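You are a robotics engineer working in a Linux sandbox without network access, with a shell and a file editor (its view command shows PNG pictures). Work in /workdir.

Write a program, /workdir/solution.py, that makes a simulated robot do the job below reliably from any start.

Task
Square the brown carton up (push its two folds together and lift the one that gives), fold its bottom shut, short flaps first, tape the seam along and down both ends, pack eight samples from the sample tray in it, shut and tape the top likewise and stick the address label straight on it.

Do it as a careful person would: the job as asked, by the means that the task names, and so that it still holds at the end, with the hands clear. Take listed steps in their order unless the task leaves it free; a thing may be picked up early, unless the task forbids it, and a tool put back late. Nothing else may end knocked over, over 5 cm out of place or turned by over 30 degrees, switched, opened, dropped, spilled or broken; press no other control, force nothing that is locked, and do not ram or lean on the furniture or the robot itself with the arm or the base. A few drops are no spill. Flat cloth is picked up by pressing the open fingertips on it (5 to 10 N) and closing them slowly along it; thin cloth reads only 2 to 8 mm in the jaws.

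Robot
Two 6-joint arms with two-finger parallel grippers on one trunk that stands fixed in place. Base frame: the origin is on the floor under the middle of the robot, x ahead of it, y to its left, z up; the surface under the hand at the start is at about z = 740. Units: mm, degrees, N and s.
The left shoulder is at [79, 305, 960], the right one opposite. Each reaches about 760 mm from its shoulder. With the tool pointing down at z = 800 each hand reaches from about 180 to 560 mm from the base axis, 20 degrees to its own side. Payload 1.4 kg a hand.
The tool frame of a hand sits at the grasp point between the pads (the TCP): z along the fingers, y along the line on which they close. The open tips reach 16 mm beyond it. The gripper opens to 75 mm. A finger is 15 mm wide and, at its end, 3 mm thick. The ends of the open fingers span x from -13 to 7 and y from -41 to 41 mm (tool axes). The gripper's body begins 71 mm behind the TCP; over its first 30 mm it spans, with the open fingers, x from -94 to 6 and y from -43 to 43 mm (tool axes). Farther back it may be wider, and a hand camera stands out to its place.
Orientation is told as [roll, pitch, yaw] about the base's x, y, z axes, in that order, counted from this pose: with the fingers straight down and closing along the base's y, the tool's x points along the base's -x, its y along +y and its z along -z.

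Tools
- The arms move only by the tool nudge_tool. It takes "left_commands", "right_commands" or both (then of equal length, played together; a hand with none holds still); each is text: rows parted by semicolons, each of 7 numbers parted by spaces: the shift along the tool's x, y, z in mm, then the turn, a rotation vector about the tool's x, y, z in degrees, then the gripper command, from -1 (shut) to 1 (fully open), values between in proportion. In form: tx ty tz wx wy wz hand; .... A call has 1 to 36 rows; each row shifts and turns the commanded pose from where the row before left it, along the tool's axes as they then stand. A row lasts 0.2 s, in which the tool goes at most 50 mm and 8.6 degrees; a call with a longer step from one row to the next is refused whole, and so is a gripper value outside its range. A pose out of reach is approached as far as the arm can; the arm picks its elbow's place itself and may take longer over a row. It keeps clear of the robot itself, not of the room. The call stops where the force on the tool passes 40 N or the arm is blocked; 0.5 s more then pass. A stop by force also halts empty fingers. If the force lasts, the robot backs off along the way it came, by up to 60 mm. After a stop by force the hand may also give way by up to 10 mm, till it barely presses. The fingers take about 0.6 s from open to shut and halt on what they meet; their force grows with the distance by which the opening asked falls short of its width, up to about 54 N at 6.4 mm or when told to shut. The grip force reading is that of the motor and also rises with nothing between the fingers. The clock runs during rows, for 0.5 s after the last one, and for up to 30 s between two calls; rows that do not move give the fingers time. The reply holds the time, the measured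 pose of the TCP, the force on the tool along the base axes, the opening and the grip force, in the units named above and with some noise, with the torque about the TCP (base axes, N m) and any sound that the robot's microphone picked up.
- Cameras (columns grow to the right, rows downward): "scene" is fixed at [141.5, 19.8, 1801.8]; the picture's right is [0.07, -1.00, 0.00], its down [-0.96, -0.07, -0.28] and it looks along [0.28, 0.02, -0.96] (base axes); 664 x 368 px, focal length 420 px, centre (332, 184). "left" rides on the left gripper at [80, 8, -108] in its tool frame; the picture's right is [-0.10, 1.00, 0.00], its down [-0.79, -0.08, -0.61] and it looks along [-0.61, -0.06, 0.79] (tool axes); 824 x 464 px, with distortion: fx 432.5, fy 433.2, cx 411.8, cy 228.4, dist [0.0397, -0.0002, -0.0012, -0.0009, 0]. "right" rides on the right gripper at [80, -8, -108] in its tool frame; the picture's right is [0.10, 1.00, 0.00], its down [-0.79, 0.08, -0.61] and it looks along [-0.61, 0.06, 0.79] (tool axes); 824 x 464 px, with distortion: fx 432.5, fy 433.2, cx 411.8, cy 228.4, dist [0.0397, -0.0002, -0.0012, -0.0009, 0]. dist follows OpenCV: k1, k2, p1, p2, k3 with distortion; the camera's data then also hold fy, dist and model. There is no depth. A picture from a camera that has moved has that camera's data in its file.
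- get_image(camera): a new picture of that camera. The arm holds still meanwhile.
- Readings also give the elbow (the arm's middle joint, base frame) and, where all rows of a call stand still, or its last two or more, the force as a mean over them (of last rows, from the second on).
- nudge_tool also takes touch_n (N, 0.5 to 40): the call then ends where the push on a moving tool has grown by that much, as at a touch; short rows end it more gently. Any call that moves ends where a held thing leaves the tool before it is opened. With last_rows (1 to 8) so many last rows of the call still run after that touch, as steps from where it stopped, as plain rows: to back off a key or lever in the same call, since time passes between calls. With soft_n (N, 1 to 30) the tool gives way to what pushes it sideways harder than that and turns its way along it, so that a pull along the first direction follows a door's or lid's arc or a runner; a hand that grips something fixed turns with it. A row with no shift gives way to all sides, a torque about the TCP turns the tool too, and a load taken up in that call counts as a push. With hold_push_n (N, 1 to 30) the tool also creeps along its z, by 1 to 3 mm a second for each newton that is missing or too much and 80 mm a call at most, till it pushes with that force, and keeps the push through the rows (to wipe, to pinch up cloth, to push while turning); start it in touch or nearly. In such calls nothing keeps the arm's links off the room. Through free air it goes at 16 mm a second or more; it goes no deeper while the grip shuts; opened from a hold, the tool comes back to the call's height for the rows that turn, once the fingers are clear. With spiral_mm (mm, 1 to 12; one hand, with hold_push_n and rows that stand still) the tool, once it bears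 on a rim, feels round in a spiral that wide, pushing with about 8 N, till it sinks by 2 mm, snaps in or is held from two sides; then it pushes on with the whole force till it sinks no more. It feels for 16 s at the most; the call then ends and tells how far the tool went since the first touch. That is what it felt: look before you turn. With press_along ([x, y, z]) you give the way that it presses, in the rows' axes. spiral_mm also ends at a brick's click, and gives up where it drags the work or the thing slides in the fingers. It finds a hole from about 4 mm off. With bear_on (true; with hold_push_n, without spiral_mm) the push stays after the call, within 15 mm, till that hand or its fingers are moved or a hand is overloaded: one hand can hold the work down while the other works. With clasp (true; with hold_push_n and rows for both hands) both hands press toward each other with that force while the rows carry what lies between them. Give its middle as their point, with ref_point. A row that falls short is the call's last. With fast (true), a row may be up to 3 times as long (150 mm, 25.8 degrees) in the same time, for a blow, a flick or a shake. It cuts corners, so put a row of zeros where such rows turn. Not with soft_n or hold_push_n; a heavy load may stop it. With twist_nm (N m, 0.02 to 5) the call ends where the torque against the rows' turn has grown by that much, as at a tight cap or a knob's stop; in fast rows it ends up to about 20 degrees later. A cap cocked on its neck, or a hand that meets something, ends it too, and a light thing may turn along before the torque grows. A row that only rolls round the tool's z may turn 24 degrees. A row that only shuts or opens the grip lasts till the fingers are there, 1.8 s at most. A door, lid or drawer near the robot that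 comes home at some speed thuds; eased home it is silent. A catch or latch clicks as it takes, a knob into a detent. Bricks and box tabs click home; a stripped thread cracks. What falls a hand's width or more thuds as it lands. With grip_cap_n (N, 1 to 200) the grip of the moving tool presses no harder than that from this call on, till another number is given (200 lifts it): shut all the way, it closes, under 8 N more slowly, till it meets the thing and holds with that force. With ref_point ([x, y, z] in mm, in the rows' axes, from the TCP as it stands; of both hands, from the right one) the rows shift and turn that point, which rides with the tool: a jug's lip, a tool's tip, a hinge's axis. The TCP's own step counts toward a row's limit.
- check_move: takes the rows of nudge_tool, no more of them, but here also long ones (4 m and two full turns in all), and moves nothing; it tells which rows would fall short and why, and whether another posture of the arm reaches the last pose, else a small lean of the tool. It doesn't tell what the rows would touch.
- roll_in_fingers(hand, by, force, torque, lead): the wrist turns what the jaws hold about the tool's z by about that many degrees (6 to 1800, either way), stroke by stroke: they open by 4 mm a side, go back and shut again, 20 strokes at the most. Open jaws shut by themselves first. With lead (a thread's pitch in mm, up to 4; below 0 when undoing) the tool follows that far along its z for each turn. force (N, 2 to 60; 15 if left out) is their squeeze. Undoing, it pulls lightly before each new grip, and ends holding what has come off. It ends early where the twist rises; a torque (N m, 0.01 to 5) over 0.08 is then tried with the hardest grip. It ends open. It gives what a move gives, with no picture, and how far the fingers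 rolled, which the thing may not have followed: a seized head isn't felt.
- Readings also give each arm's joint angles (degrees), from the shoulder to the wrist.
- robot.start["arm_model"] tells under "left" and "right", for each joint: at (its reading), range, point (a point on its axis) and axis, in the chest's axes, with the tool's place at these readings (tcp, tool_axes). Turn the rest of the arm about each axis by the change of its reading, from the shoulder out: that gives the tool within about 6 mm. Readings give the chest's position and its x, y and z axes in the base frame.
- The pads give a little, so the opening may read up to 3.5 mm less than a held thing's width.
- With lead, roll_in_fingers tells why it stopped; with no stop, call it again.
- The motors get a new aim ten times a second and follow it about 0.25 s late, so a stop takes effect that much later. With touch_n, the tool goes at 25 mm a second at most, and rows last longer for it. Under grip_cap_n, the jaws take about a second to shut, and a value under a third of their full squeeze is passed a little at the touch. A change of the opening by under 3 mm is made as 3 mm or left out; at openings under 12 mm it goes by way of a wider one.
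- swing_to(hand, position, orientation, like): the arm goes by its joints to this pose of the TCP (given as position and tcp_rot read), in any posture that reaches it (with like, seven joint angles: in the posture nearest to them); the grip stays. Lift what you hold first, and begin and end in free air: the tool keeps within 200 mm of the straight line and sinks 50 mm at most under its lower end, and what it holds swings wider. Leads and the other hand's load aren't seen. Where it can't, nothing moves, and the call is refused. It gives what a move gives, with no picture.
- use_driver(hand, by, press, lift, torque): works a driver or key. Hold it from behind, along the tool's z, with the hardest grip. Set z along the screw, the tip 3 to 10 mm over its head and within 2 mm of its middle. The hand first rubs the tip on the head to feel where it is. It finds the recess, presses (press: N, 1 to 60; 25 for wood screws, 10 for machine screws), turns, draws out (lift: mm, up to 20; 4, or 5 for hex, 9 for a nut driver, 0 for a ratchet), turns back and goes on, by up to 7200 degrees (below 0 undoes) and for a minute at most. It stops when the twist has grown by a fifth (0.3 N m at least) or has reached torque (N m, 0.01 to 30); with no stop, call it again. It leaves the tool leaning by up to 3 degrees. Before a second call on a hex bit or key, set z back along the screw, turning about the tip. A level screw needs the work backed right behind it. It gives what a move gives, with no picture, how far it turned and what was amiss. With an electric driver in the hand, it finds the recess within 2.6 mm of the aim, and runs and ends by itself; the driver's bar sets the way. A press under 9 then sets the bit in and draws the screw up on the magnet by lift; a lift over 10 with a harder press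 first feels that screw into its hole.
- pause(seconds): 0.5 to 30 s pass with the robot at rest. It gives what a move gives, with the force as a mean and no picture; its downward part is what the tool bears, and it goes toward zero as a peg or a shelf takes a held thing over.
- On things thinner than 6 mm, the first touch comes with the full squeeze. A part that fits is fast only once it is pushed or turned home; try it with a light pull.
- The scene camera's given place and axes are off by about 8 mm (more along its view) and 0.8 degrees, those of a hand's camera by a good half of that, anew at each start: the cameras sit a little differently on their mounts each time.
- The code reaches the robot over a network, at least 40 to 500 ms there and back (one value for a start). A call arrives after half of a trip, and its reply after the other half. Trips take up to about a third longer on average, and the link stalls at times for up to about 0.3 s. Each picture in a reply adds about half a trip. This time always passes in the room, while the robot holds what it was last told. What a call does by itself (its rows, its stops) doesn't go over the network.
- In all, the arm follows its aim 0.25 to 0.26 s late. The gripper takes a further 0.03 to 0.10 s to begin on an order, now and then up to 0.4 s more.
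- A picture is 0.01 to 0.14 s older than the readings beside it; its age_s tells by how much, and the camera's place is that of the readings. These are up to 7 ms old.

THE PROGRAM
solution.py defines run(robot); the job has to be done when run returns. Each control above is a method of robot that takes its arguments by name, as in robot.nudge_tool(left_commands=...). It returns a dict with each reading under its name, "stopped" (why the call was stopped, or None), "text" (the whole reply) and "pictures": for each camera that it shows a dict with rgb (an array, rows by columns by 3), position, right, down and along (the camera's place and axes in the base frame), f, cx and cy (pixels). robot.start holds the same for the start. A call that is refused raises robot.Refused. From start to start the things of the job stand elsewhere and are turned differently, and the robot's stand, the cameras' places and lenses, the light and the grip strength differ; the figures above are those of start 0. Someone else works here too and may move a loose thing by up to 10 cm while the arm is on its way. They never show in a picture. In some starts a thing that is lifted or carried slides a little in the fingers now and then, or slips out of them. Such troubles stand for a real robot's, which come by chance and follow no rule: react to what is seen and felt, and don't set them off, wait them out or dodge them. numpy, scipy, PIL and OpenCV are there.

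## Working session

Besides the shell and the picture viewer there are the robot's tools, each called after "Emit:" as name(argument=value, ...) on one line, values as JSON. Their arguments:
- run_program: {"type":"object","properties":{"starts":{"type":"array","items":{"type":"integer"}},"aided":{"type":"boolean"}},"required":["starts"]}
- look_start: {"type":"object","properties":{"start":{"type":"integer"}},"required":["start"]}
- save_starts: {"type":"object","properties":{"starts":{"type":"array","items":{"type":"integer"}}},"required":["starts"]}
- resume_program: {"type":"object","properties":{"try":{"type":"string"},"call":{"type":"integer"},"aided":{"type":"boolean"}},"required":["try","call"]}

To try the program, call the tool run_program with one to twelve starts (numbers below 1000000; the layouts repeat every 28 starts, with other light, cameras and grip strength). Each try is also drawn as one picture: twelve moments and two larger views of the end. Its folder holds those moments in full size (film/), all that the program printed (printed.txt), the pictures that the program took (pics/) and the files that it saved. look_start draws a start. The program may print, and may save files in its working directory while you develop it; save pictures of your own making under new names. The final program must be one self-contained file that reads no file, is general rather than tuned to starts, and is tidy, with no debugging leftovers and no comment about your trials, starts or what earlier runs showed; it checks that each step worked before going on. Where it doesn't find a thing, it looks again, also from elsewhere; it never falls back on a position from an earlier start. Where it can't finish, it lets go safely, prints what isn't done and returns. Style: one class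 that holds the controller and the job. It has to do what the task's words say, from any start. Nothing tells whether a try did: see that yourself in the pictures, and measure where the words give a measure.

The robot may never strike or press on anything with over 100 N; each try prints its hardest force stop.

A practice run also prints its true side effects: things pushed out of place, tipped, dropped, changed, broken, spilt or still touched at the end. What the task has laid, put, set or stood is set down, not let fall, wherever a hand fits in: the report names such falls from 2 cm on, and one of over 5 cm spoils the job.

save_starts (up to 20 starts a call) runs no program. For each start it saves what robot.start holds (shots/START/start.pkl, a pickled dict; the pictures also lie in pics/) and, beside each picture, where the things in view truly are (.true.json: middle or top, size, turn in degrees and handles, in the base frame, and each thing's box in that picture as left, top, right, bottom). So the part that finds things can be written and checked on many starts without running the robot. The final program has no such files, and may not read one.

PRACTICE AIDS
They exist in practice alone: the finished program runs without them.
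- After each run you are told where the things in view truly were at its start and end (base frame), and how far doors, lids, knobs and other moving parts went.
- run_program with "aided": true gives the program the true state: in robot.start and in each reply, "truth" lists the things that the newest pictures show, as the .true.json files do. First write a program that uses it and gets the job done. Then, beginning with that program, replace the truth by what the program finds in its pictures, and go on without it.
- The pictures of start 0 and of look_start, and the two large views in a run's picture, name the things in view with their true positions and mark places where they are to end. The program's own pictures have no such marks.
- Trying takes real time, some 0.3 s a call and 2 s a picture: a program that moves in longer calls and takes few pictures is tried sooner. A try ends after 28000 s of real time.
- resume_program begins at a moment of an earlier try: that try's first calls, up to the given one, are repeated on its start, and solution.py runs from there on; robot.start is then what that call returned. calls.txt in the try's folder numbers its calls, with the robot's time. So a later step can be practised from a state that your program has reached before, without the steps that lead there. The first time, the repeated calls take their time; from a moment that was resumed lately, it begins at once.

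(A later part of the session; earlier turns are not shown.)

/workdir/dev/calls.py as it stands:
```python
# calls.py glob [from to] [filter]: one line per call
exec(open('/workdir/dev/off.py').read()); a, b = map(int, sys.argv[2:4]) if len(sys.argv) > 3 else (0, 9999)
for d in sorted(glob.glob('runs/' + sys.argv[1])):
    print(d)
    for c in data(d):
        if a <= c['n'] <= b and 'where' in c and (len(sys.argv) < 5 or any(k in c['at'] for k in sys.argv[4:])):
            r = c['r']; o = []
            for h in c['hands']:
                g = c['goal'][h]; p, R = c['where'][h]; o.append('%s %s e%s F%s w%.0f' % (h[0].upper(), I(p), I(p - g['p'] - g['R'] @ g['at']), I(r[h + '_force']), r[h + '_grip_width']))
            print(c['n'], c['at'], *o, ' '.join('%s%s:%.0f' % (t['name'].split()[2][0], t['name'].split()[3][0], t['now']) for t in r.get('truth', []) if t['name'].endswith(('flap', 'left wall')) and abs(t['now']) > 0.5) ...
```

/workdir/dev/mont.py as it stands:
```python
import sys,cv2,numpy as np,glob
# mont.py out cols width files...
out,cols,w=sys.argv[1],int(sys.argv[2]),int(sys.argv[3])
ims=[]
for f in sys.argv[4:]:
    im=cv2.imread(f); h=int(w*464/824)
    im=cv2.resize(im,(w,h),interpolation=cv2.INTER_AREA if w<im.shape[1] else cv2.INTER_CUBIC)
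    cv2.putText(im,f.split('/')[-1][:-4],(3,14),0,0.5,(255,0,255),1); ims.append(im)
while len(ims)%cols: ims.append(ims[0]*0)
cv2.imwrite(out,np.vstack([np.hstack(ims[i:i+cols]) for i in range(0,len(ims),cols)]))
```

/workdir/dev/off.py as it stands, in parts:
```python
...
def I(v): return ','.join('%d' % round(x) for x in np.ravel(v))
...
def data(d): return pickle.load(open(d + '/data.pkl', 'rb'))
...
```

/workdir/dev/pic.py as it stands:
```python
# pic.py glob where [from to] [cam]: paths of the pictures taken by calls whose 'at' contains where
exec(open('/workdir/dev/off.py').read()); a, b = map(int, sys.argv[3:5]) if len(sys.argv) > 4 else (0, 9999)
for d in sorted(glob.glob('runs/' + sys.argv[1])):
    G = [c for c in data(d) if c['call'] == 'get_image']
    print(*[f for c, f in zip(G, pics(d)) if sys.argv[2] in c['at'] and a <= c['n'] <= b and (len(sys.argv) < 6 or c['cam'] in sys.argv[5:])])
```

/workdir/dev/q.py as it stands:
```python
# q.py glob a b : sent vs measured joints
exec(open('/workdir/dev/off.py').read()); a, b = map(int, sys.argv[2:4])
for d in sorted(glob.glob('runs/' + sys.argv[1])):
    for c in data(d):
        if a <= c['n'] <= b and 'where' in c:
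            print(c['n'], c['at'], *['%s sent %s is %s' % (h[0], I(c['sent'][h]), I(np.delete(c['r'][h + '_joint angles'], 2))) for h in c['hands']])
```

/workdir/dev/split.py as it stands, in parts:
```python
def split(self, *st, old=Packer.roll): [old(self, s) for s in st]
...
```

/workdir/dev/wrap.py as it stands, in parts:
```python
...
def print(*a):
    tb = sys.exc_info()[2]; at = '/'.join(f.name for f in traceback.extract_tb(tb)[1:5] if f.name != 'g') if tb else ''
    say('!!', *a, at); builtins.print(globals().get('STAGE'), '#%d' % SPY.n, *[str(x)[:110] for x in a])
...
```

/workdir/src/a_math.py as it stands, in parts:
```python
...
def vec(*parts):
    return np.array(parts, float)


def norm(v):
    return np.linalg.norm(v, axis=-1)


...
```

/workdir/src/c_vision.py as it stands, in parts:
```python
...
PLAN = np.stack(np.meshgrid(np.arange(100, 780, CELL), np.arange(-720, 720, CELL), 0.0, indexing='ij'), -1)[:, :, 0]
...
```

Emit:
run_program(starts=[29,30,32,33,34,37,44,53], aided=true)

```text
start 29: the program ran to its end; ended at 1282 s after 486 calls; force stops 0; side effects: none; picture: runs/085_start29/film.png
truly, at the start (base frame, mm): brown carton middle [443.0, 7.0, 742.0], turned -90.0 degrees; sample middle [490.0, 200.0, 768.0], turned 18.0 degrees; brown carton inside top [393.0, 7.0, 818.0], turned -90.0 degrees; sample middle [373.0, 402.0, 768.0], turned 35.0 degrees; sample middle [524.0, 309.0, 768.0], turned 39.0 degrees; sample middle [412.0, 335.0, 768.0], turned 21.0 degrees; sample middle [451.0, 267.0, 768.0], turned 32.0 degrees; sample middle [563.0, 242.0, 768.0], turned 25.0 degrees; sample middle [446.0, 444.0, 768.0], turned 42.0 degrees; sample middle [485.0, 377.0, 768.0], turned 28.0 degrees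; address label middle [435.0, -514.0, 820.0], turned -90.0 degrees; brown carton front bottom flap middle [349.0, 7.0, 742.0], turned to 0.0 degrees (shut 90.0, open 0.0); brown carton left bottom flap middle [353.0, 42.0, 748.0], turned to 0.0 degrees (shut 90.0, open 0.0); brown carton back bottom flap middle [348.0, -143.0, 751.0], turned to 0.0 degrees (shut 90.0, open 0.0); brown carton left wall middle [443.0, 42.0, 748.0], turned to 2.0 degrees (shut 90.0, open 0.0); brown carton back wall middle [442.0, -143.0, 751.0], turned to 178.0 degrees (shut 90.0, open 0.0)
truly, at the end (base frame, mm): brown carton middle [407.0, 37.0, 797.0], turned 16.0 degrees; address label middle [438.0, -68.0, 855.0], turned -74.0 degrees; brown carton left top flap middle [356.0, -58.0, 849.0], turned to 90.0 degrees (shut 90.0, open 0.0); brown carton front top flap middle [418.0, 0.0, 853.0], turned to 90.3 degrees (shut 90.0, open 0.0); brown carton back top flap middle [437.0, -75.0, 853.0], turned to 90.3 degrees (shut 90.0, open 0.0); brown carton left wall middle [319.0, -68.0, 797.0], turned to 90.5 degrees (shut 90.0, open 0.0); brown carton back wall middle [447.0, -112.0, 797.0], turned to 89.5 degrees (shut 90.0, open 0.0); brown carton right top flap middle [498.0, -17.0, 849.0], turned to 90.0 degrees (shut 90.0, open 0.0); brown carton front bottom flap middle [418.0, 0.0, 742.0], turned to 90.0 degrees (shut 90.0, open 0.0); brown carton right wall middle [535.0, -8.0, 797.0], turned to 90.5 degrees (shut 90.0, open 0.0); red tape gun middle [428.0, -370.0, 774.0], turned 0.0 degrees; sample tray middle [468.0, 322.0, 746.0], turned 30.0 degrees; tape gun tray middle [430.0, -441.0, 746.0], turned -90.0 degrees; label feeder middle [461.0, -514.0, 782.0], turned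 -90.0 degrees
truly, parts that move: brown carton front bottom flap turns from 90 (shut) to 0 (open) degrees: 0 at the start, -11.5 to 90.3 on the way, 90 at the end; brown carton left bottom flap turns from 90 (shut) to 0 (open) degrees: 0 at the start, 0 to 140.6 on the way, 89.7 at the end; brown carton back bottom flap turns from 90 (shut) to 0 (open) degrees: 0 at the start, 0 to 90.3 on the way, 90 at the end; brown carton left wall turns from 90 (shut) to 0 (open) degrees: 2 at the start, 2 to 106.3 on the way, 90.5 at the end; brown carton back wall turns from 90 (shut) to 0 (open) degrees: 178 at the start, 45 to 178 on the way, 89.5 at the end; brown carton right top flap turns from 90 (shut) to 0 (open) degrees: -0 at the start, -0 to 132.3 on the way, 90 at the end; brown carton right wall turns from 90 (shut) to 0 (open) degrees: 2 at the start, 2 to 135 on the way, 90.5 at the end; brown carton back top flap turns from 90 (shut) to 0 (open) degrees: 0 at the start, -1.1 to 90.3 on the way, 90.3 at the end
25 #486 done

start 30: the program ran to its end; ended at 1345 s after 540 calls; force stops 0; side effects: none; picture: runs/085_start30/film.png
truly, at the start (base frame, mm): brown carton middle [465.0, 1.0, 742.0], turned -94.0 degrees; sample middle [322.0, 270.0, 768.0], turned 96.0 degrees; brown carton inside top [416.0, 4.0, 818.0], turned -94.0 degrees; sample middle [399.0, 355.0, 768.0], turned 89.0 degrees; sample middle [322.0, 354.0, 768.0], turned 103.0 degrees; sample middle [400.0, 271.0, 768.0], turned 82.0 degrees; sample middle [555.0, 356.0, 768.0], turned 86.0 degrees; sample middle [556.0, 272.0, 768.0], turned 79.0 degrees; sample middle [478.0, 272.0, 768.0], turned 93.0 degrees; sample middle [477.0, 356.0, 768.0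], turned 100.0 degrees; brown carton front bottom flap middle [371.0, 7.0, 742.0], turned to 0.0 degrees (shut 90.0, open 0.0); brown carton left bottom flap middle [378.0, 42.0, 748.0], turned to 0.0 degrees (shut 90.0, open 0.0); brown carton back bottom flap middle [362.0, -143.0, 751.0], turned to 0.0 degrees (shut 90.0, open 0.0); brown carton left wall middle [467.0, 36.0, 748.0], turned to 2.0 degrees (shut 90.0, open 0.0); brown carton back wall middle [455.0, -149.0, 751.0], turned to 178.0 degrees (shut 90.0, open 0.0); sample tray middle [439.0, 313.0, 746.0], turned 91.0 degrees
truly, at the end (base frame, mm): brown carton middle [390.0, 33.0, 797.0], turned 16.0 degrees; sample middle [380.0, -91.0, 767.0], turned -73.0 degrees; address label middle [420.0, -69.0, 855.0], turned -75.0 degrees; brown carton left top flap middle [339.0, -62.0, 849.0], turned to 90.0 degrees (shut 90.0, open 0.0); brown carton front top flap middle [400.0, -3.0, 853.0], turned to 90.3 degrees (shut 90.0, open 0.0); brown carton back top flap middle [420.0, -78.0, 853.0], turned to 90.3 degrees (shut 90.0, open 0.0); brown carton left wall middle [303.0, -72.0, 797.0], turned to 90.6 degrees (shut 90.0, open 0.0); brown carton back wall middle [431.0, -115.0, 797.0], turned to 89.4 degrees (shut 90.0, open 0.0); brown carton right top flap middle [481.0, -20.0, 849.0], turned to 90.0 degrees (shut 90.0, open 0.0); brown carton front bottom flap middle [400.0, -3.0, 742.0], turned to 90.0 degrees (shut 90.0, open 0.0); brown carton right wall middle [518.0, -10.0, 797.0], turned to 90.6 degrees (shut 90.0, open 0.0); sample tray middle [439.0, 313.0, 746.0], turned 91.0 degrees; red tape gun middle [478.0, -364.0, 774.0], turned -1.0 degrees; tape gun tray middle [480.0, -441.0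, 746.0], turned -90.0 degrees
truly, parts that move: brown carton front bottom flap turns from 90 (shut) to 0 (open) degrees: 0 at the start, -10.7 to 90.3 on the way, 90 at the end; brown carton left bottom flap turns from 90 (shut) to 0 (open) degrees: 0 at the start, 0 to 141.6 on the way, 89.8 at the end; brown carton back bottom flap turns from 90 (shut) to 0 (open) degrees: 0 at the start, -0.2 to 90.3 on the way, 90 at the end; brown carton left wall turns from 90 (shut) to 0 (open) degrees: 2 at the start, 2 to 107.1 on the way, 90.6 at the end; brown carton back wall turns from 90 (shut) to 0 (open) degrees: 178 at the start, 45 to 178 on the way, 89.4 at the end; brown carton back top flap turns from 90 (shut) to 0 (open) degrees: 0 at the start, -0.8 to 90.3 on the way, 90.3 at the end; brown carton right top flap turns from 90 (shut) to 0 (open) degrees: -0 at the start, -0 to 135.9 on the way, 90 at the end; brown carton left top flap turns from 90 (shut) to 0 (open) degrees: 0 at the start, -1.4 to 133.7 on the way, 90 at the end
1 #80 Mishap: a finger slid off its fold
11 #282 Mishap: the sample is not where it was
25 #540 done

start 32: the program ran to its end; ended at 1303 s after 513 calls; force stops 0; side effects: none; picture: runs/085_start32/film.png
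truly, at the start (base frame, mm): brown carton middle [369.0, 14.0, 742.0], turned -72.0 degrees; sample middle [422.0, 324.0, 768.0], turned -57.0 degrees; brown carton inside top [322.0, -2.0, 818.0], turned -72.0 degrees; sample middle [310.0, 347.0, 768.0], turned -53.0 degrees; sample middle [437.0, 438.0, 768.0], turned -50.0 degrees; sample middle [295.0, 234.0, 768.0], turned -60.0 degrees; sample middle [359.0, 279.0, 768.0], turned -46.0 degrees; sample middle [373.0, 392.0, 768.0], turned -64.0 degrees; sample middle [246.0, 302.0, 768.0], turned -67.0 degrees; sample middle [486.0, 369.0, 768.0], turned -43.0 degrees; address label middle [385.0, -514.0, 820.0], turned -90.0 degrees; brown carton left bottom flap middle [273.0, 19.0, 748.0], turned to 0.0 degrees (shut 90.0, open 0.0); brown carton front bottom flap middle [280.0, -15.0, 742.0], turned to 0.0 degrees (shut 90.0, open 0.0); brown carton left wall middle [358.0, 47.0, 748.0], turned to 2.0 degrees (shut 90.0, open 0.0); sample tray middle [366.0, 336.0, 746.0], turned -55.0 degrees; brown carton left top flap middle [444.0, 75.0, 748.0], turned to 0.0 degrees (shut 90.0, open 0.0)
truly, at the end (base frame, mm): brown carton middle [390.0, 28.0, 797.0], turned 16.0 degrees; address label middle [422.0, -73.0, 855.0], turned -73.0 degrees; brown carton left top flap middle [341.0, -67.0, 849.0], turned to 90.0 degrees (shut 90.0, open 0.0); brown carton front top flap middle [401.0, -9.0, 853.0], turned to 90.3 degrees (shut 90.0, open 0.0); brown carton left wall middle [304.0, -77.0, 797.0], turned to 90.2 degrees (shut 90.0, open 0.0); brown carton back top flap middle [422.0, -83.0, 853.0], turned to 90.3 degrees (shut 90.0, open 0.0); brown carton back wall middle [433.0, -120.0, 797.0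], turned to 89.8 degrees (shut 90.0, open 0.0); brown carton right top flap middle [482.0, -25.0, 849.0], turned to 90.0 degrees (shut 90.0, open 0.0); brown carton front bottom flap middle [401.0, -9.0, 742.0], turned to 90.0 degrees (shut 90.0, open 0.0); brown carton back bottom flap middle [422.0, -83.0, 742.0], turned to 90.0 degrees (shut 90.0, open 0.0); red tape gun middle [379.0, -368.0, 774.0], turned 0.0 degrees; brown carton right wall middle [519.0, -14.0, 797.0], turned to 90.2 degrees (shut 90.0, open 0.0); sample tray middle [366.0, 335.0, 746.0], turned -55.0 degrees; tape gun tray middle [380.0, -441.0, 746.0], turned -90.0 degrees; label feeder middle [411.0, -514.0, 782.0], turned -90.0 degrees
truly, parts that move: brown carton left bottom flap turns from 90 (shut) to 0 (open) degrees: 0 at the start, 0 to 142 on the way, 89.7 at the end; brown carton front bottom flap turns from 90 (shut) to 0 (open) degrees: 0 at the start, -7.8 to 90.3 on the way, 90 at the end; brown carton left wall turns from 90 (shut) to 0 (open) degrees: 2 at the start, 2 to 106.5 on the way, 90.2 at the end; brown carton left top flap turns from 90 (shut) to 0 (open) degrees: 0 at the start, 0 to 136.3 on the way, 90 at the end; brown carton back bottom flap turns from 90 (shut) to 0 (open) degrees: 0 at the start, -0.3 to 90.3 on the way, 90 at the end; brown carton back wall turns from 90 (shut) to 0 (open) degrees: 178 at the start, 45 to 178 on the way, 89.8 at the end; brown carton right wall turns from 90 (shut) to 0 (open) degrees: 2 at the start, 2 to 135 on the way, 90.2 at the end; brown carton right top flap turns from 90 (shut) to 0 (open) degrees: -0 at the start, -1.3 to 136.2 on the way, 90 at the end
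17 #331 Mishap: stopped in row 6 (left hand): the held thing left the tool; the commanded pose is now the measured one
25 #513 done

start 33: the program ran to its end; ended at 1329 s after 521 calls; force stops 0; side effects: none; picture: runs/085_start33/film.png
truly, at the start (base frame, mm): brown carton middle [349.0, 166.0, 742.0], turned -114.0 degrees; sample middle [344.0, 602.0, 768.0], turned -143.0 degrees; brown carton inside top [304.0, 186.0, 818.0], turned -114.0 degrees; sample middle [403.0, 551.0, 768.0], turned -129.0 degrees; sample middle [520.0, 448.0, 768.0], turned -126.0 degrees; sample middle [462.0, 499.0, 768.0], turned -140.0 degrees; sample middle [406.0, 436.0, 768.0], turned -133.0 degrees; sample middle [348.0, 488.0, 768.0], turned -122.0 degrees; sample middle [465.0, 385.0, 768.0], turned -119.0 degrees; sample middle [289.0, 539.0, 768.0], turned -136.0 degrees; address label middle [385.0, -364.0, 820.0], turned -90.0 degrees; brown carton back wall middle [289.0, 29.0, 751.0], turned to 178.0 degrees (shut 90.0, open 0.0); brown carton back bottom flap middle [203.0, 66.0, 751.0], turned to 0.0 degrees (shut 90.0, open 0.0); brown carton back top flap middle [375.0, -9.0, 751.0], turned to 0.0 degrees (shut 90.0, open 0.0); sample tray middle [405.0, 494.0, 746.0], turned -131.0 degrees; brown carton front bottom flap middle [263.0, 204.0, 742.0], turned to 0.0 degrees (shut 90.0, open 0.0)
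truly, at the end (base frame, mm): brown carton middle [391.0, 58.0, 797.0], turned 20.0 degrees; address label middle [429.0, -45.0, 855.0], turned -72.0 degrees; brown carton left top flap middle [347.0, -40.0, 849.0], turned to 90.0 degrees (shut 90.0, open 0.0); brown carton front top flap middle [404.0, 22.0, 853.0], turned to 90.3 degrees (shut 90.0, open 0.0); brown carton back top flap middle [428.0, -51.0, 853.0], turned to 90.3 degrees (shut 90.0, open 0.0); brown carton left wall middle [311.0, -52.0, 797.0], turned to 90.6 degrees (shut 90.0, open 0.0); red tape gun middle [379.0, -217.0, 774.0], turned 0.0 degrees; brown carton back wall middle [441.0, -87.0, 797.0], turned to 89.4 degrees (shut 90.0, open 0.0); brown carton right top flap middle [485.0, 10.0, 849.0], turned to 90.0 degrees (shut 90.0, open 0.0); brown carton front bottom flap middle [404.0, 22.0, 742.0], turned to 90.0 degrees (shut 90.0, open 0.0); tape gun tray middle [380.0, -291.0, 746.0], turned -90.0 degrees; brown carton right wall middle [522.0, 23.0, 797.0], turned to 90.6 degrees (shut 90.0, open 0.0); label feeder middle [411.0, -364.0, 782.0], turned -90.0 degrees; sample tray middle [405.0, 494.0, 746.0], turned -131.0 degrees
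truly, parts that move: brown carton back wall turns from 90 (shut) to 0 (open) degrees: 178 at the start, 45 to 178 on the way, 89.4 at the end; brown carton back bottom flap turns from 90 (shut) to 0 (open) degrees: 0 at the start, -0.1 to 90.3 on the way, 90 at the end; brown carton back top flap turns from 90 (shut) to 0 (open) degrees: 0 at the start, 0 to 90.3 on the way, 90.3 at the end; brown carton front bottom flap turns from 90 (shut) to 0 (open) degrees: 0 at the start, -11.1 to 90.3 on the way, 90 at the end; brown carton left bottom flap turns from 90 (shut) to 0 (open) degrees: 0 at the start, 0 to 140.7 on the way, 89.7 at the end; brown carton left wall turns from 90 (shut) to 0 (open) degrees: 2 at the start, 2 to 103.5 on the way, 90.6 at the end; brown carton left top flap turns from 90 (shut) to 0 (open) degrees: 0 at the start, 0 to 136.3 on the way, 90 at the end; brown carton front top flap turns from 90 (shut) to 0 (open) degrees: 0 at the start, -9.5 to 90.3 on the way, 90.3 at the end
25 #457 Mishap: right hand out of reach, approached as far as the arm can
25 #479 Mishap: stopped in row 20 (right hand): the arm was blocked; the commanded pose is now the measured one
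25 #521 done

start 34: the program ran to its end; ended at 927 s after 411 calls; force stops 0; side effects: none; picture: runs/085_start34/film.png
truly, at the start (base frame, mm): brown carton middle [350.0, 49.0, 742.0], turned -90.0 degrees; sample middle [402.0, 427.0, 768.0], turned -110.0 degrees; brown carton inside top [300.0, 49.0, 818.0], turned -90.0 degrees; sample middle [326.0, 442.0, 768.0], turned -99.0 degrees; sample middle [310.0, 359.0, 768.0], turned -92.0 degrees; sample middle [479.0, 412.0, 768.0], turned -96.0 degrees; sample middle [233.0, 374.0, 768.0], turned -106.0 degrees; sample middle [249.0, 456.0, 768.0], turned -113.0 degrees; sample middle [386.0, 344.0, 768.0], turned -103.0 degrees; sample middle [463.0, 330.0, 768.0], turned -89.0 degrees; address label middle [385.0, -464.0, 820.0], turned -90.0 degrees; brown carton front bottom flap middle [256.0, 49.0, 742.0], turned to 0.0 degrees (shut 90.0, open 0.0); sample tray middle [356.0, 393.0, 746.0], turned -101.0 degrees; brown carton left bottom flap middle [260.0, 84.0, 748.0], turned to 0.0 degrees (shut 90.0, open 0.0); brown carton left wall middle [350.0, 84.0, 748.0], turned to 2.0 degrees (shut 90.0, open 0.0); brown carton back bottom flap middle [256.0, -101.0, 751.0], turned to 0.0 degrees (shut 90.0, open 0.0)
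truly, at the end (base frame, mm): brown carton middle [328.0, -62.0, 797.0], turned 134.0 degrees; sample middle [350.0, 68.0, 770.0], turned 24.0 degrees; brown carton inside top [383.0, -8.0, 748.0], turned 134.0 degrees; sample middle [305.0, 29.0, 770.0], turned 41.0 degrees; sample middle [356.0, 20.0, 770.0], turned 6.0 degrees; sample middle [414.0, -85.0, 770.0], turned -174.0 degrees; sample middle [460.0, -40.0, 770.0], turned -159.0 degrees; sample middle [415.0, -36.0, 770.0], turned -155.0 degrees; sample middle [357.0, -28.0, 767.0], turned 161.0 degrees; sample middle [233.0, 374.0, 768.0], turned -106.0 degrees; address label middle [385.0, -464.0, 820.0], turned -90.0 degrees; brown carton left top flap middle [461.0, -88.0, 887.0], turned to 1.2 degrees (shut 90.0, open 0.0); red tape gun middle [377.0, -315.0, 774.0], turned 1.0 degrees; carton leaflet middle [725.0, 294.0, 873.0], turned -90.0 degrees; brown carton left wall middle [461.0, -89.0, 797.0], turned to 90.5 degrees (shut 90.0, open 0.0); sample tray middle [356.0, 393.0, 746.0], turned -101.0 degrees
truly, parts that move: brown carton front bottom flap turns from 90 (shut) to 0 (open) degrees: 0 at the start, -10.4 to 90.3 on the way, 90.2 at the end; brown carton left bottom flap turns from 90 (shut) to 0 (open) degrees: 0 at the start, 0 to 141.1 on the way, 89.8 at the end; brown carton left wall turns from 90 (shut) to 0 (open) degrees: 2 at the start, 2 to 106.4 on the way, 90.5 at the end; brown carton back bottom flap turns from 90 (shut) to 0 (open) degrees: 0 at the start, 0 to 90.3 on the way, 90.1 at the end; brown carton back wall turns from 90 (shut) to 0 (open) degrees: 178 at the start, 45 to 178 on the way, 89.5 at the end; brown carton right top flap turns from 90 (shut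) to 0 (open) degrees: -0 at the start, -0 to -0 on the way, 0 at the end; brown carton back top flap turns from 90 (shut) to 0 (open) degrees: 0 at the start, 0 to 10.2 on the way, 1.2 at the end; brown carton left top flap turns from 90 (shut) to 0 (open) degrees: 0 at the start, 0 to 1.3 on the way, 1.2 at the end
12 #255 Mishap: the sample is not where it was
19 #366 Mishap: I find no sample
19 #387 Mishap: I find no sample
19 #408 Mishap: I find no sample
19 #408 FAIL #408 RuntimeError('a step failed time and again') [('attempt', 1249)]

start 37: the program ran to its end; ended at 1123 s after 415 calls; force stops 0; side effects: fs pot5 was dropped, not set down; sample was let fall 8 cm into its place; picture: runs/085_start37/film.png
truly, at the start (base frame, mm): brown carton middle [408.0, 86.0, 742.0], turned -75.0 degrees; sample middle [519.0, 410.0, 768.0], turned 76.0 degrees; brown carton inside top [360.0, 73.0, 818.0], turned -75.0 degrees; sample middle [486.0, 333.0, 768.0], turned 69.0 degrees; sample middle [414.0, 363.0, 768.0], turned 58.0 degrees; sample middle [343.0, 394.0, 768.0], turned 72.0 degrees; sample middle [376.0, 471.0, 768.0], turned 79.0 degrees; sample middle [558.0, 302.0, 768.0], turned 55.0 degrees; sample middle [448.0, 441.0, 768.0], turned 65.0 degrees; sample middle [591.0, 379.0, 768.0], turned 62.0 degrees; address label middle [435.0, -414.0, 820.0], turned -90.0 degrees; brown carton front bottom flap middle [318.0, 62.0, 742.0], turned to 0.0 degrees (shut 90.0, open 0.0); brown carton left bottom flap middle [312.0, 97.0, 748.0], turned to 0.0 degrees (shut 90.0, open 0.0); brown carton back bottom flap middle [357.0, -83.0, 751.0], turned to 0.0 degrees (shut 90.0, open 0.0); brown carton left wall middle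 [399.0, 120.0, 748.0], turned to 2.0 degrees (shut 90.0, open 0.0); brown carton back wall middle [448.0, -58.0, 751.0], turned to 178.0 degrees (shut 90.0, open 0.0)
truly, at the end (base frame, mm): brown carton middle [335.0, -71.0, 797.0], turned 134.0 degrees; sample middle [361.0, 62.0, 770.0], turned -172.0 degrees; brown carton inside top [391.0, -18.0, 748.0], turned 134.0 degrees; sample middle [315.0, 15.0, 770.0], turned -166.0 degrees; sample middle [364.0, 18.0, 770.0], turned -177.0 degrees; sample middle [424.0, -96.0, 770.0], turned 15.0 degrees; sample middle [467.0, -53.0, 770.0], turned 18.0 degrees; sample middle [405.0, 463.0, 767.0], turned 35.0 degrees; sample middle [419.0, -51.0, 770.0], turned 1.0 degrees; sample middle [365.0, -40.0, 767.0], turned 6.0 degrees; address label middle [435.0, -414.0, 820.0], turned -90.0 degrees; brown carton left top flap middle [468.0, -99.0, 887.0], turned to 1.2 degrees (shut 90.0, open 0.0); red tape gun middle [435.0, -266.0, 774.0], turned 1.0 degrees; brown carton left wall middle [468.0, -99.0, 797.0], turned to 90.3 degrees (shut 90.0, open 0.0); sample tray middle [467.0, 387.0, 746.0], turned 67.0 degrees; brown carton front top flap middle [336.0, -71.0, 891.0], turned to 0.8 degrees (shut 90.0, open 0.0)
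truly, parts that move: brown carton front bottom flap turns from 90 (shut) to 0 (open) degrees: 0 at the start, -6.5 to 90.3 on the way, 90.1 at the end; brown carton left bottom flap turns from 90 (shut) to 0 (open) degrees: 0 at the start, 0 to 140.1 on the way, 89.8 at the end; brown carton back bottom flap turns from 90 (shut) to 0 (open) degrees: 0 at the start, 0 to 90.3 on the way, 90.1 at the end; brown carton left wall turns from 90 (shut) to 0 (open) degrees: 2 at the start, 2 to 105 on the way, 90.3 at the end; brown carton back wall turns from 90 (shut) to 0 (open) degrees: 178 at the start, 45 to 178 on the way, 89.7 at the end; brown carton left top flap turns from 90 (shut) to 0 (open) degrees: 0 at the start, 0 to 2.5 on the way, 1.2 at the end; brown carton front top flap turns from 90 (shut) to 0 (open) degrees: 0 at the start, -0.2 to 8.4 on the way, 0.8 at the end; brown carton right wall turns from 90 (shut) to 0 (open) degrees: 2 at the start, 2 to 135 on the way, 90.3 at the end
17 #321 Mishap: stopped in row 7 (left hand): the held thing left the tool; the commanded pose is now the measured one
19 #370 Mishap: I find no sample
19 #391 Mishap: I find no sample
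19 #412 Mishap: I find no sample
19 #412 FAIL #412 RuntimeError('a step failed time and again') [('attempt', 1249)]

start 44: the program ran to its end; ended at 1246 s after 476 calls; force stops 0; side effects: none; picture: runs/085_start44/film.png
truly, at the start (base frame, mm): sample middle [667.0, 436.0, 768.0], turned -71.0 degrees; brown carton inside top [463.0, 188.0, 818.0], turned -78.0 degrees; sample middle [435.0, 407.0, 768.0], turned -88.0 degrees; sample middle [512.0, 417.0, 768.0], turned -74.0 degrees; sample middle [657.0, 519.0, 768.0], turned -78.0 degrees; sample middle [425.0, 491.0, 768.0], turned -95.0 degrees; sample middle [579.0, 510.0, 768.0], turned -92.0 degrees; sample middle [590.0, 426.0, 768.0], turned -85.0 degrees; sample middle [502.0, 500.0, 768.0], turned -81.0 degrees; address label middle [535.0, -364.0, 820.0], turned -90.0 degrees; brown carton back bottom flap middle [451.0, 33.0, 751.0], turned to 0.0 degrees (shut 90.0, open 0.0); brown carton right bottom flap middle [462.0, -1.0, 744.0], turned to -0.0 degrees (shut 90.0, open 0.0); brown carton front bottom flap middle [420.0, 179.0, 742.0], turned to 0.0 degrees (shut 90.0, open 0.0); brown carton left bottom flap middle [417.0, 214.0, 748.0], turned to 0.0 degrees (shut 90.0, open 0.0); brown carton back wall middle [543.0, 52.0, 751.0], turned to 178.0 degrees (shut 90.0, open 0.0); brown carton left wall middle [505.0, 233.0, 748.0], turned to 2.0 degrees (shut 90.0, open 0.0)
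truly, at the end (base frame, mm): brown carton middle [399.0, 60.0, 797.0], turned 20.0 degrees; address label middle [438.0, -44.0, 855.0], turned -71.0 degrees; brown carton left top flap middle [356.0, -38.0, 849.0], turned to 90.0 degrees (shut 90.0, open 0.0); brown carton front top flap middle [412.0, 24.0, 853.0], turned to 90.3 degrees (shut 90.0, open 0.0); brown carton back top flap middle [437.0, -49.0, 853.0], turned to 90.3 degrees (shut 90.0, open 0.0); brown carton left wall middle [320.0, -51.0, 797.0], turned to 90.3 degrees (shut 90.0, open 0.0); brown carton back wall middle [450.0, -85.0, 797.0], turned to 89.7 degrees (shut 90.0, open 0.0); brown carton right top flap middle [494.0, 13.0, 849.0], turned to 90.0 degrees (shut 90.0, open 0.0); brown carton front bottom flap middle [412.0, 24.0, 742.0], turned to 90.0 degrees (shut 90.0, open 0.0); brown carton right wall middle [530.0, 25.0, 797.0], turned to 90.3 degrees (shut 90.0, open 0.0); red tape gun middle [528.0, -214.0, 774.0], turned 0.0 degrees; tape gun tray middle [530.0, -291.0, 746.0], turned -90.0 degrees; label feeder middle [561.0, -364.0, 782.0], turned -90.0 degrees
truly, parts that move: brown carton back bottom flap turns from 90 (shut) to 0 (open) degrees: 0 at the start, -0.6 to 90.3 on the way, 90 at the end; brown carton right bottom flap turns from 90 (shut) to 0 (open) degrees: -0 at the start, -0 to 141.5 on the way, 89.7 at the end; brown carton front bottom flap turns from 90 (shut) to 0 (open) degrees: 0 at the start, -6.3 to 90.3 on the way, 90 at the end; brown carton left bottom flap turns from 90 (shut) to 0 (open) degrees: 0 at the start, 0 to 141.8 on the way, 89.7 at the end; brown carton back wall turns from 90 (shut) to 0 (open) degrees: 178 at the start, 45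 to 178 on the way, 89.7 at the end; brown carton left wall turns from 90 (shut) to 0 (open) degrees: 2 at the start, 2 to 108 on the way, 90.3 at the end; brown carton left top flap turns from 90 (shut) to 0 (open) degrees: 0 at the start, -0.7 to 136.3 on the way, 90 at the end; brown carton front top flap turns from 90 (shut) to 0 (open) degrees: 0 at the start, -13.2 to 90.3 on the way, 90.3 at the end
25 #476 done

start 53: the program ran to its end; ended at 1231 s after 477 calls; force stops 0; side effects: none; picture: runs/085_start53/film.png
truly, at the start (base frame, mm): brown carton middle [400.0, -1.0, 742.0], turned -90.0 degrees; sample middle [501.0, 221.0, 768.0], turned 72.0 degrees; brown carton inside top [350.0, -1.0, 818.0], turned -90.0 degrees; sample middle [457.0, 327.0, 768.0], turned 68.0 degrees; sample middle [383.0, 353.0, 768.0], turned 82.0 degrees; sample middle [575.0, 195.0, 768.0], turned 58.0 degrees; sample middle [355.0, 275.0, 768.0], turned 75.0 degrees; sample middle [428.0, 248.0, 768.0], turned 61.0 degrees; sample middle [530.0, 300.0, 768.0], turned 79.0 degrees; sample middle [603.0, 273.0, 768.0], turned 65.0 degrees; address label middle [435.0, -514.0, 820.0], turned -90.0 degrees; brown carton front bottom flap middle [306.0, -1.0, 742.0], turned to 0.0 degrees (shut 90.0, open 0.0); brown carton left bottom flap middle [310.0, 34.0, 748.0], turned to 0.0 degrees (shut 90.0, open 0.0); brown carton back bottom flap middle [306.0, -151.0, 751.0], turned to 0.0 degrees (shut 90.0, open 0.0); brown carton left wall middle [400.0, 34.0, 748.0], turned to 2.0 degrees (shut 90.0, open 0.0); brown carton back wall middle [400.0, -151.0, 751.0], turned to 178.0 degrees (shut 90.0, open 0.0)
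truly, at the end (base frame, mm): brown carton middle [404.0, 33.0, 797.0], turned 17.0 degrees; sample middle [360.0, -94.0, 770.0], turned -82.0 degrees; address label middle [440.0, -71.0, 855.0], turned -73.0 degrees; brown carton left top flap middle [354.0, -62.0, 849.0], turned to 90.0 degrees (shut 90.0, open 0.0); brown carton front top flap middle [414.0, -3.0, 853.0], turned to 90.3 degrees (shut 90.0, open 0.0); brown carton back top flap middle [435.0, -78.0, 853.0], turned to 90.3 degrees (shut 90.0, open 0.0); brown carton left wall middle [317.0, -73.0, 797.0], turned to 90.6 degrees (shut 90.0, open 0.0); brown carton back wall middle [446.0, -115.0, 797.0], turned to 89.4 degrees (shut 90.0, open 0.0); brown carton right top flap middle [495.0, -19.0, 849.0], turned to 90.0 degrees (shut 90.0, open 0.0); brown carton front bottom flap middle [414.0, -3.0, 742.0], turned to 90.0 degrees (shut 90.0, open 0.0); brown carton right wall middle [532.0, -9.0, 797.0], turned to 90.6 degrees (shut 90.0, open 0.0); sample tray middle [479.0, 274.0, 746.0], turned 70.0 degrees; red tape gun middle [440.0, -368.0, 774.0], turned 0.0 degrees; tape gun tray middle [430.0, -441.0, 746.0], turned -90.0 degrees; label feeder middle [461.0, -514.0, 782.0], turned -90.0 degrees
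truly, parts that move: brown carton front bottom flap turns from 90 (shut) to 0 (open) degrees: 0 at the start, -9 to 90.3 on the way, 90 at the end; brown carton left bottom flap turns from 90 (shut) to 0 (open) degrees: 0 at the start, 0 to 141 on the way, 89.7 at the end; brown carton back bottom flap turns from 90 (shut) to 0 (open) degrees: 0 at the start, 0 to 90.3 on the way, 90 at the end; brown carton left wall turns from 90 (shut) to 0 (open) degrees: 2 at the start, 2 to 105.7 on the way, 90.6 at the end; brown carton back wall turns from 90 (shut) to 0 (open) degrees: 178 at the start, 45 to 178 on the way, 89.4 at the end; brown carton back top flap turns from 90 (shut) to 0 (open) degrees: 0 at the start, -0.2 to 90.3 on the way, 90.3 at the end; brown carton right top flap turns from 90 (shut) to 0 (open) degrees: -0 at the start, -0 to 136.3 on the way, 90 at the end; brown carton left top flap turns from 90 (shut) to 0 (open) degrees: 0 at the start, -0.3 to 136.3 on the way, 90 at the end
25 #477 done
```

```bash
cd /workdir && cp -r src bak/src085
grep -H "   tape" runs/085*/log.txt | sed 's/runs.085_start//; s/.log.txt:  *tape//' | awk '{m=999; for(i=2;i<=9;i++) if($i!="nan" && $i<m) m=$i; print $1, m, $11,$12,$13,$14,$15,$16,$17}' | paste - -; python3 dev/tips.py '085*' | grep -v "^runs" | awk 'NR%3!=0' | cut -c1-70 | head -8; python3 dev/calls.py 085_start37 319 322 | cut -c1-110 | sed 's/ [a-z][a-z]:[0-9-]*//g'; sed -n '/== 17/,/== 19/p' runs/085_start37/log.txt | grep -v carton | cut -c1-110
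```

```text
29 153 216 212 208 | nan 90 85	29 159 195 184 172 | 87 81 89
30 163 227 211 214 | 113 92 97	30 158 216 204 195 | 117 100 113
32 148 220 209 202 | 98 77 70	32 142 204 188 185 | 103 93 95
33 148 220 212 213 | 109 82 60	33 127 216 201 193 | 108 86 80
34 157 222 219 212 | 121 93 84	37 158 214 208 206 | 115 91 90
44 137 223 213 215 | 142 139 149	44 152 218 206 204 | 160 143 139
53 144 217 208 205 | nan 96 93	53 144 196 177 nan | 119 110 115
  #89 0/1 0/24 19/19 36/20 54/19 72/19 90/18 90/19 90/1 
  #191 6/0 6/24 22/19 39/20 55/20 73/21 91/19 91/21 90/4 
  #130 0/2 0/23 19/19 36/20 54/21 72/22 90/20 90/22 90/1 
  #231 6/1 6/26 22/19 39/20 55/21 72/20 90/19 91/19 90/1 
  #89 0/1 0/22 18/18 36/17 54/19 72/18 90/18 90/21 90/1 
  #201 5/1 6/25 22/22 39/23 57/19 74/19 91/20 91/21 90/5 
  #90 0/1 0/21 19/19 36/18 54/19 72/19 90/19 90/19 90/2 
  #191 7/1 7/26 24/19 40/22 57/20 74/19 91/18 91/20 90/0 
runs/085_start37
319 take:650 L 437,441,749 e-1,0,4 F0,0,1 w66 
320 take:651 L 437,441,748 e-1,0,3 F1,0,0 w44 
321 take:653 L 440,441,841 e1,0,1 F0,0,-1 w31 stopped in row 7 (left hand): the held thing left
322 back_off:674 L 442,443,871 e0,0,0 F0,0,0 w39 R 270,-160,986 e2,2,1 F-1,0,-1 w75 
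== 17 pack #316 t924
#318 take fit 439,441,0 -0.2,-0.6,-0.3 1.00
!! Mishap: stopped in row 7 (left hand): the held thing left the tool; the commanded pose is now the measured 
   jars -78,34,770 -76,-33,770 -44,5,770 80,-32,770 79,31,770
#344 take fit 405,365,0 0.4,-1.8,0.6 1.00
   jars -78,34,770 -76,-33,770 -44,5,770 80,-32,770 79,31,770 44,-4,770
== 18 pack #356 t1008
#358 take fit 334,396,0 -0.4,-1.2,0.9 1.00
   jars -78,34,770 -76,-31,770 -44,6,770 80,-30,770 79,31,770 44,-2,770 -1,-34,767
== 19 pack #370 t1045
```

```bash
cd /workdir && python3 - <<'E'
exec(open('/workdir/dev/off.py').read())
for s, a, b, P in ((37, 319, 324, (448, 441)), (32, 330, 333, None)):
    for c in data('runs/085_start%d' % s):
        if a <= c['n'] <= b and 'where' in c:
            P = P or tuple(c['where']['left'][0][:2])
            T = sorted([t for t in c['r'].get('truth', []) if t['name'] == 'sample'], key=lambda t: norm(vec(*t['centre'][:2]) - P))
            print(s, c['n'], c['r']['time'], T and (I(T[0]['centre']), T[0].get('tilt')), c['r']['left_grip_width'], c['r']['left_grip_force'], I(c['r']['left_position']), [l for l in c['r']['text'].split('\n') if l.startswith('heard')])
E
grep -n "^32[0-3]" runs/085_start37/calls.txt | cut -c1-250; cat runs/085_start37/printed.txt | tail -3 | cut -c1-200; ls runs/085_start37;  python3 dev/mont.py tmp/a.png 4 400 $(python3 dev/pic.py 085_start37 look_around 322 343 left) $(python3 dev/pic.py 085_start34 look_around 366 387 left)
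```

```text
37 319 933.1 ('448,441,768', 0) 65.6 0.0 447,441,794 []
37 320 935.8 ('447,442,768', 1) 44.0 25.4 447,441,793 []
37 321 938.4 ('420,475,767', 86) 31.1 0.1 449,441,887 []
37 322 940.4 ('405,463,767', 86) 39.0 0.0 449,441,887 []
37 323 943.1 ('405,463,767', 86) 39.0 0.0 354,299,995 []
37 324 944.3 ('405,463,767', 86) 39.0 0.0 354,299,995 []
32 330 804.6 ('358,276,769', 4) 44.1 24.3 357,275,783 []
32 331 806.6 ('359,273,768', 0) 21.3 0.0 359,275,859 []
32 332 808.6 ('359,273,768', 0) 29.8 0.0 358,275,859 []
32 333 811.4 ('359,273,768', 0) 29.8 0.0 354,300,993 []
320:320 935.8 s nudge_tool
321:321 938.4 s nudge_tool
322:322 940.4 s nudge_tool
323:323 943.1 s nudge_tool
19 #391 Mishap: I find no sample
19 #412 Mishap: I find no sample
19 #412 FAIL #412 RuntimeError('a step failed time and again') [('attempt', 1249)]
calls.txt
data.pkl
film
film.png
log.txt
pics
printed.txt
solution.py
states.pkl
```

View /workdir/tmp/a.png

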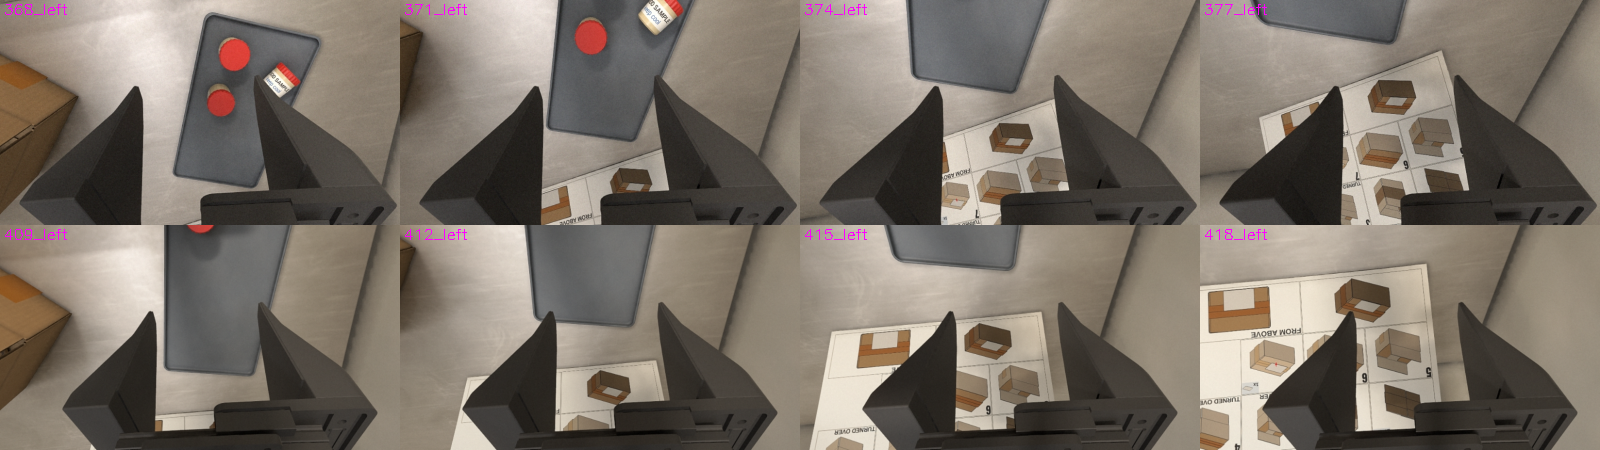

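```bash
cd /workdir
python3 dev/calls.py 085_start33 457 457 | cut -c1-400 | sed 's/ [a-z][a-z]:[0-9-]*//g'; python3 dev/calls.py 085_start33 479 479 | sed 's/ [a-z][a-z]:[0-9-]*//g'| cut -c1-150; python3 dev/calls.py 085_start33 500 506 take_label | sed 's/ [a-z][a-z]:[0-9-]*//g'| cut -c1-150; for n in 457 479 501 502; do python3 dev/q.py 085_start33 $n $n; done; python3 - <<'E'
exec(open('/workdir/dev/off.py').read())
for c in data('runs/085_start33'):
    if c['n'] == 457: print([l[:300] for l in c['r']['text'].split('\n') if 'reach' in l])
E
head -2 runs/085_start33/log.txt | tail -1; python3 dev/calls.py 085_start30 73 81 | cut -c1-120; head -5 runs/085_start30/log.txt | cut -c1-100 | tail -4
```

```text
runs/085_start33
457 take_label:1189 R 318,-379,822 e-23,-13,2 F0,-1,1 w30  row 5 (row 5: the arm would meet the robot's body; short by 3.0 mm and 0.0 degrees)
runs/085_start33
479 take_label:1188 R 353,-393,880 e33,-14,20 F-1,0,0 w30 stopped in row 20 (right hand): the arm was blocked; the commanded pose is now t
runs/085_start33
501 take_label:1188 R 320,-381,858 e0,-2,-2 F0,1,1 w30 
502 take_label:1189 R 341,-368,818 e-1,-1,-2 F0,-3,-2 w30 
503 take_label:1190 R 344,-367,830 e2,0,10 F-1,-1,4 w0 
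504 take_label:1191 R 343,-367,921 e1,0,1 F0,-1,-2 w0 
457 take_label:1189 r sent -51,37,134,12,18,10 is -56,39,130,30,19,-7
479 take_label:1188 r sent -56,31,130,37,19,-6 is -48,29,118,48,27,-8
501 take_label:1188 r sent -55,31,129,38,19,-6 is -56,31,129,38,19,-6
502 take_label:1189 r sent -51,37,133,13,18,9 is -51,37,133,13,18,9
["right hand out of reach, approached as far as the arm can: row 5 (row 5: the arm would meet the robot's body; short by 3.0 mm and 0.0 degrees)"]
gun 375.8,-219.9,0.4 label 384.7,-366.2,-0.1 corr -148,311
runs/085_start30
73 view_carton:823 L 341,118,919 e2,0,0 F2,0,0 w75 R 333,-153,920 e2,0,0 F1,1,1 w75 lw:2 
77 squeeze:902 L 439,184,772 e-1,0,3 F0,0,2 w0 R 445,-211,773 e5,-1,4 F0,1,0 w0 lw:2 
78 squeeze:903 L 442,181,743 e-1,0,4 F1,1,12 w0 R 444,-207,742 e1,0,3 F2,-1,11 w0 lw:2 
79 squeeze:905 L 441,180,745 e-1,-1,-1 F1,0,0 w0 R 443,-207,750 e0,0,-1 F0,0,0 w0 lw:2 
80 squeeze:906 L 442,142,757 e0,-30,13 F-2,0,0 w0 R 442,-169,767 e0,29,13 F3,-1,0 w0 lw:2 
81 back_off:674 L 442,170,747 e0,-2,2 F0,0,1 w8 R 443,-195,755 e0,2,1 F1,0,0 w8 lw:2 
gun 479.7,-367.0,0.8 label 489.4,-513.7,0.1 corr -295,220
== 1 square_up #60 t89
#64 carton 462,-73,746 hd -93.3 cor 2.0 0,0,0,0 ok 0.95/3 | T ('465,1,742', -94.0) lb:0 bb:0 fb:0 lw
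#70 carton 454,-22,746 hd -90.5 cor 2.0 0,0,0,0 ok 0.99/3 | T ('454,55,742', -90.0) lb:0 fb:0 bb:0 l
```

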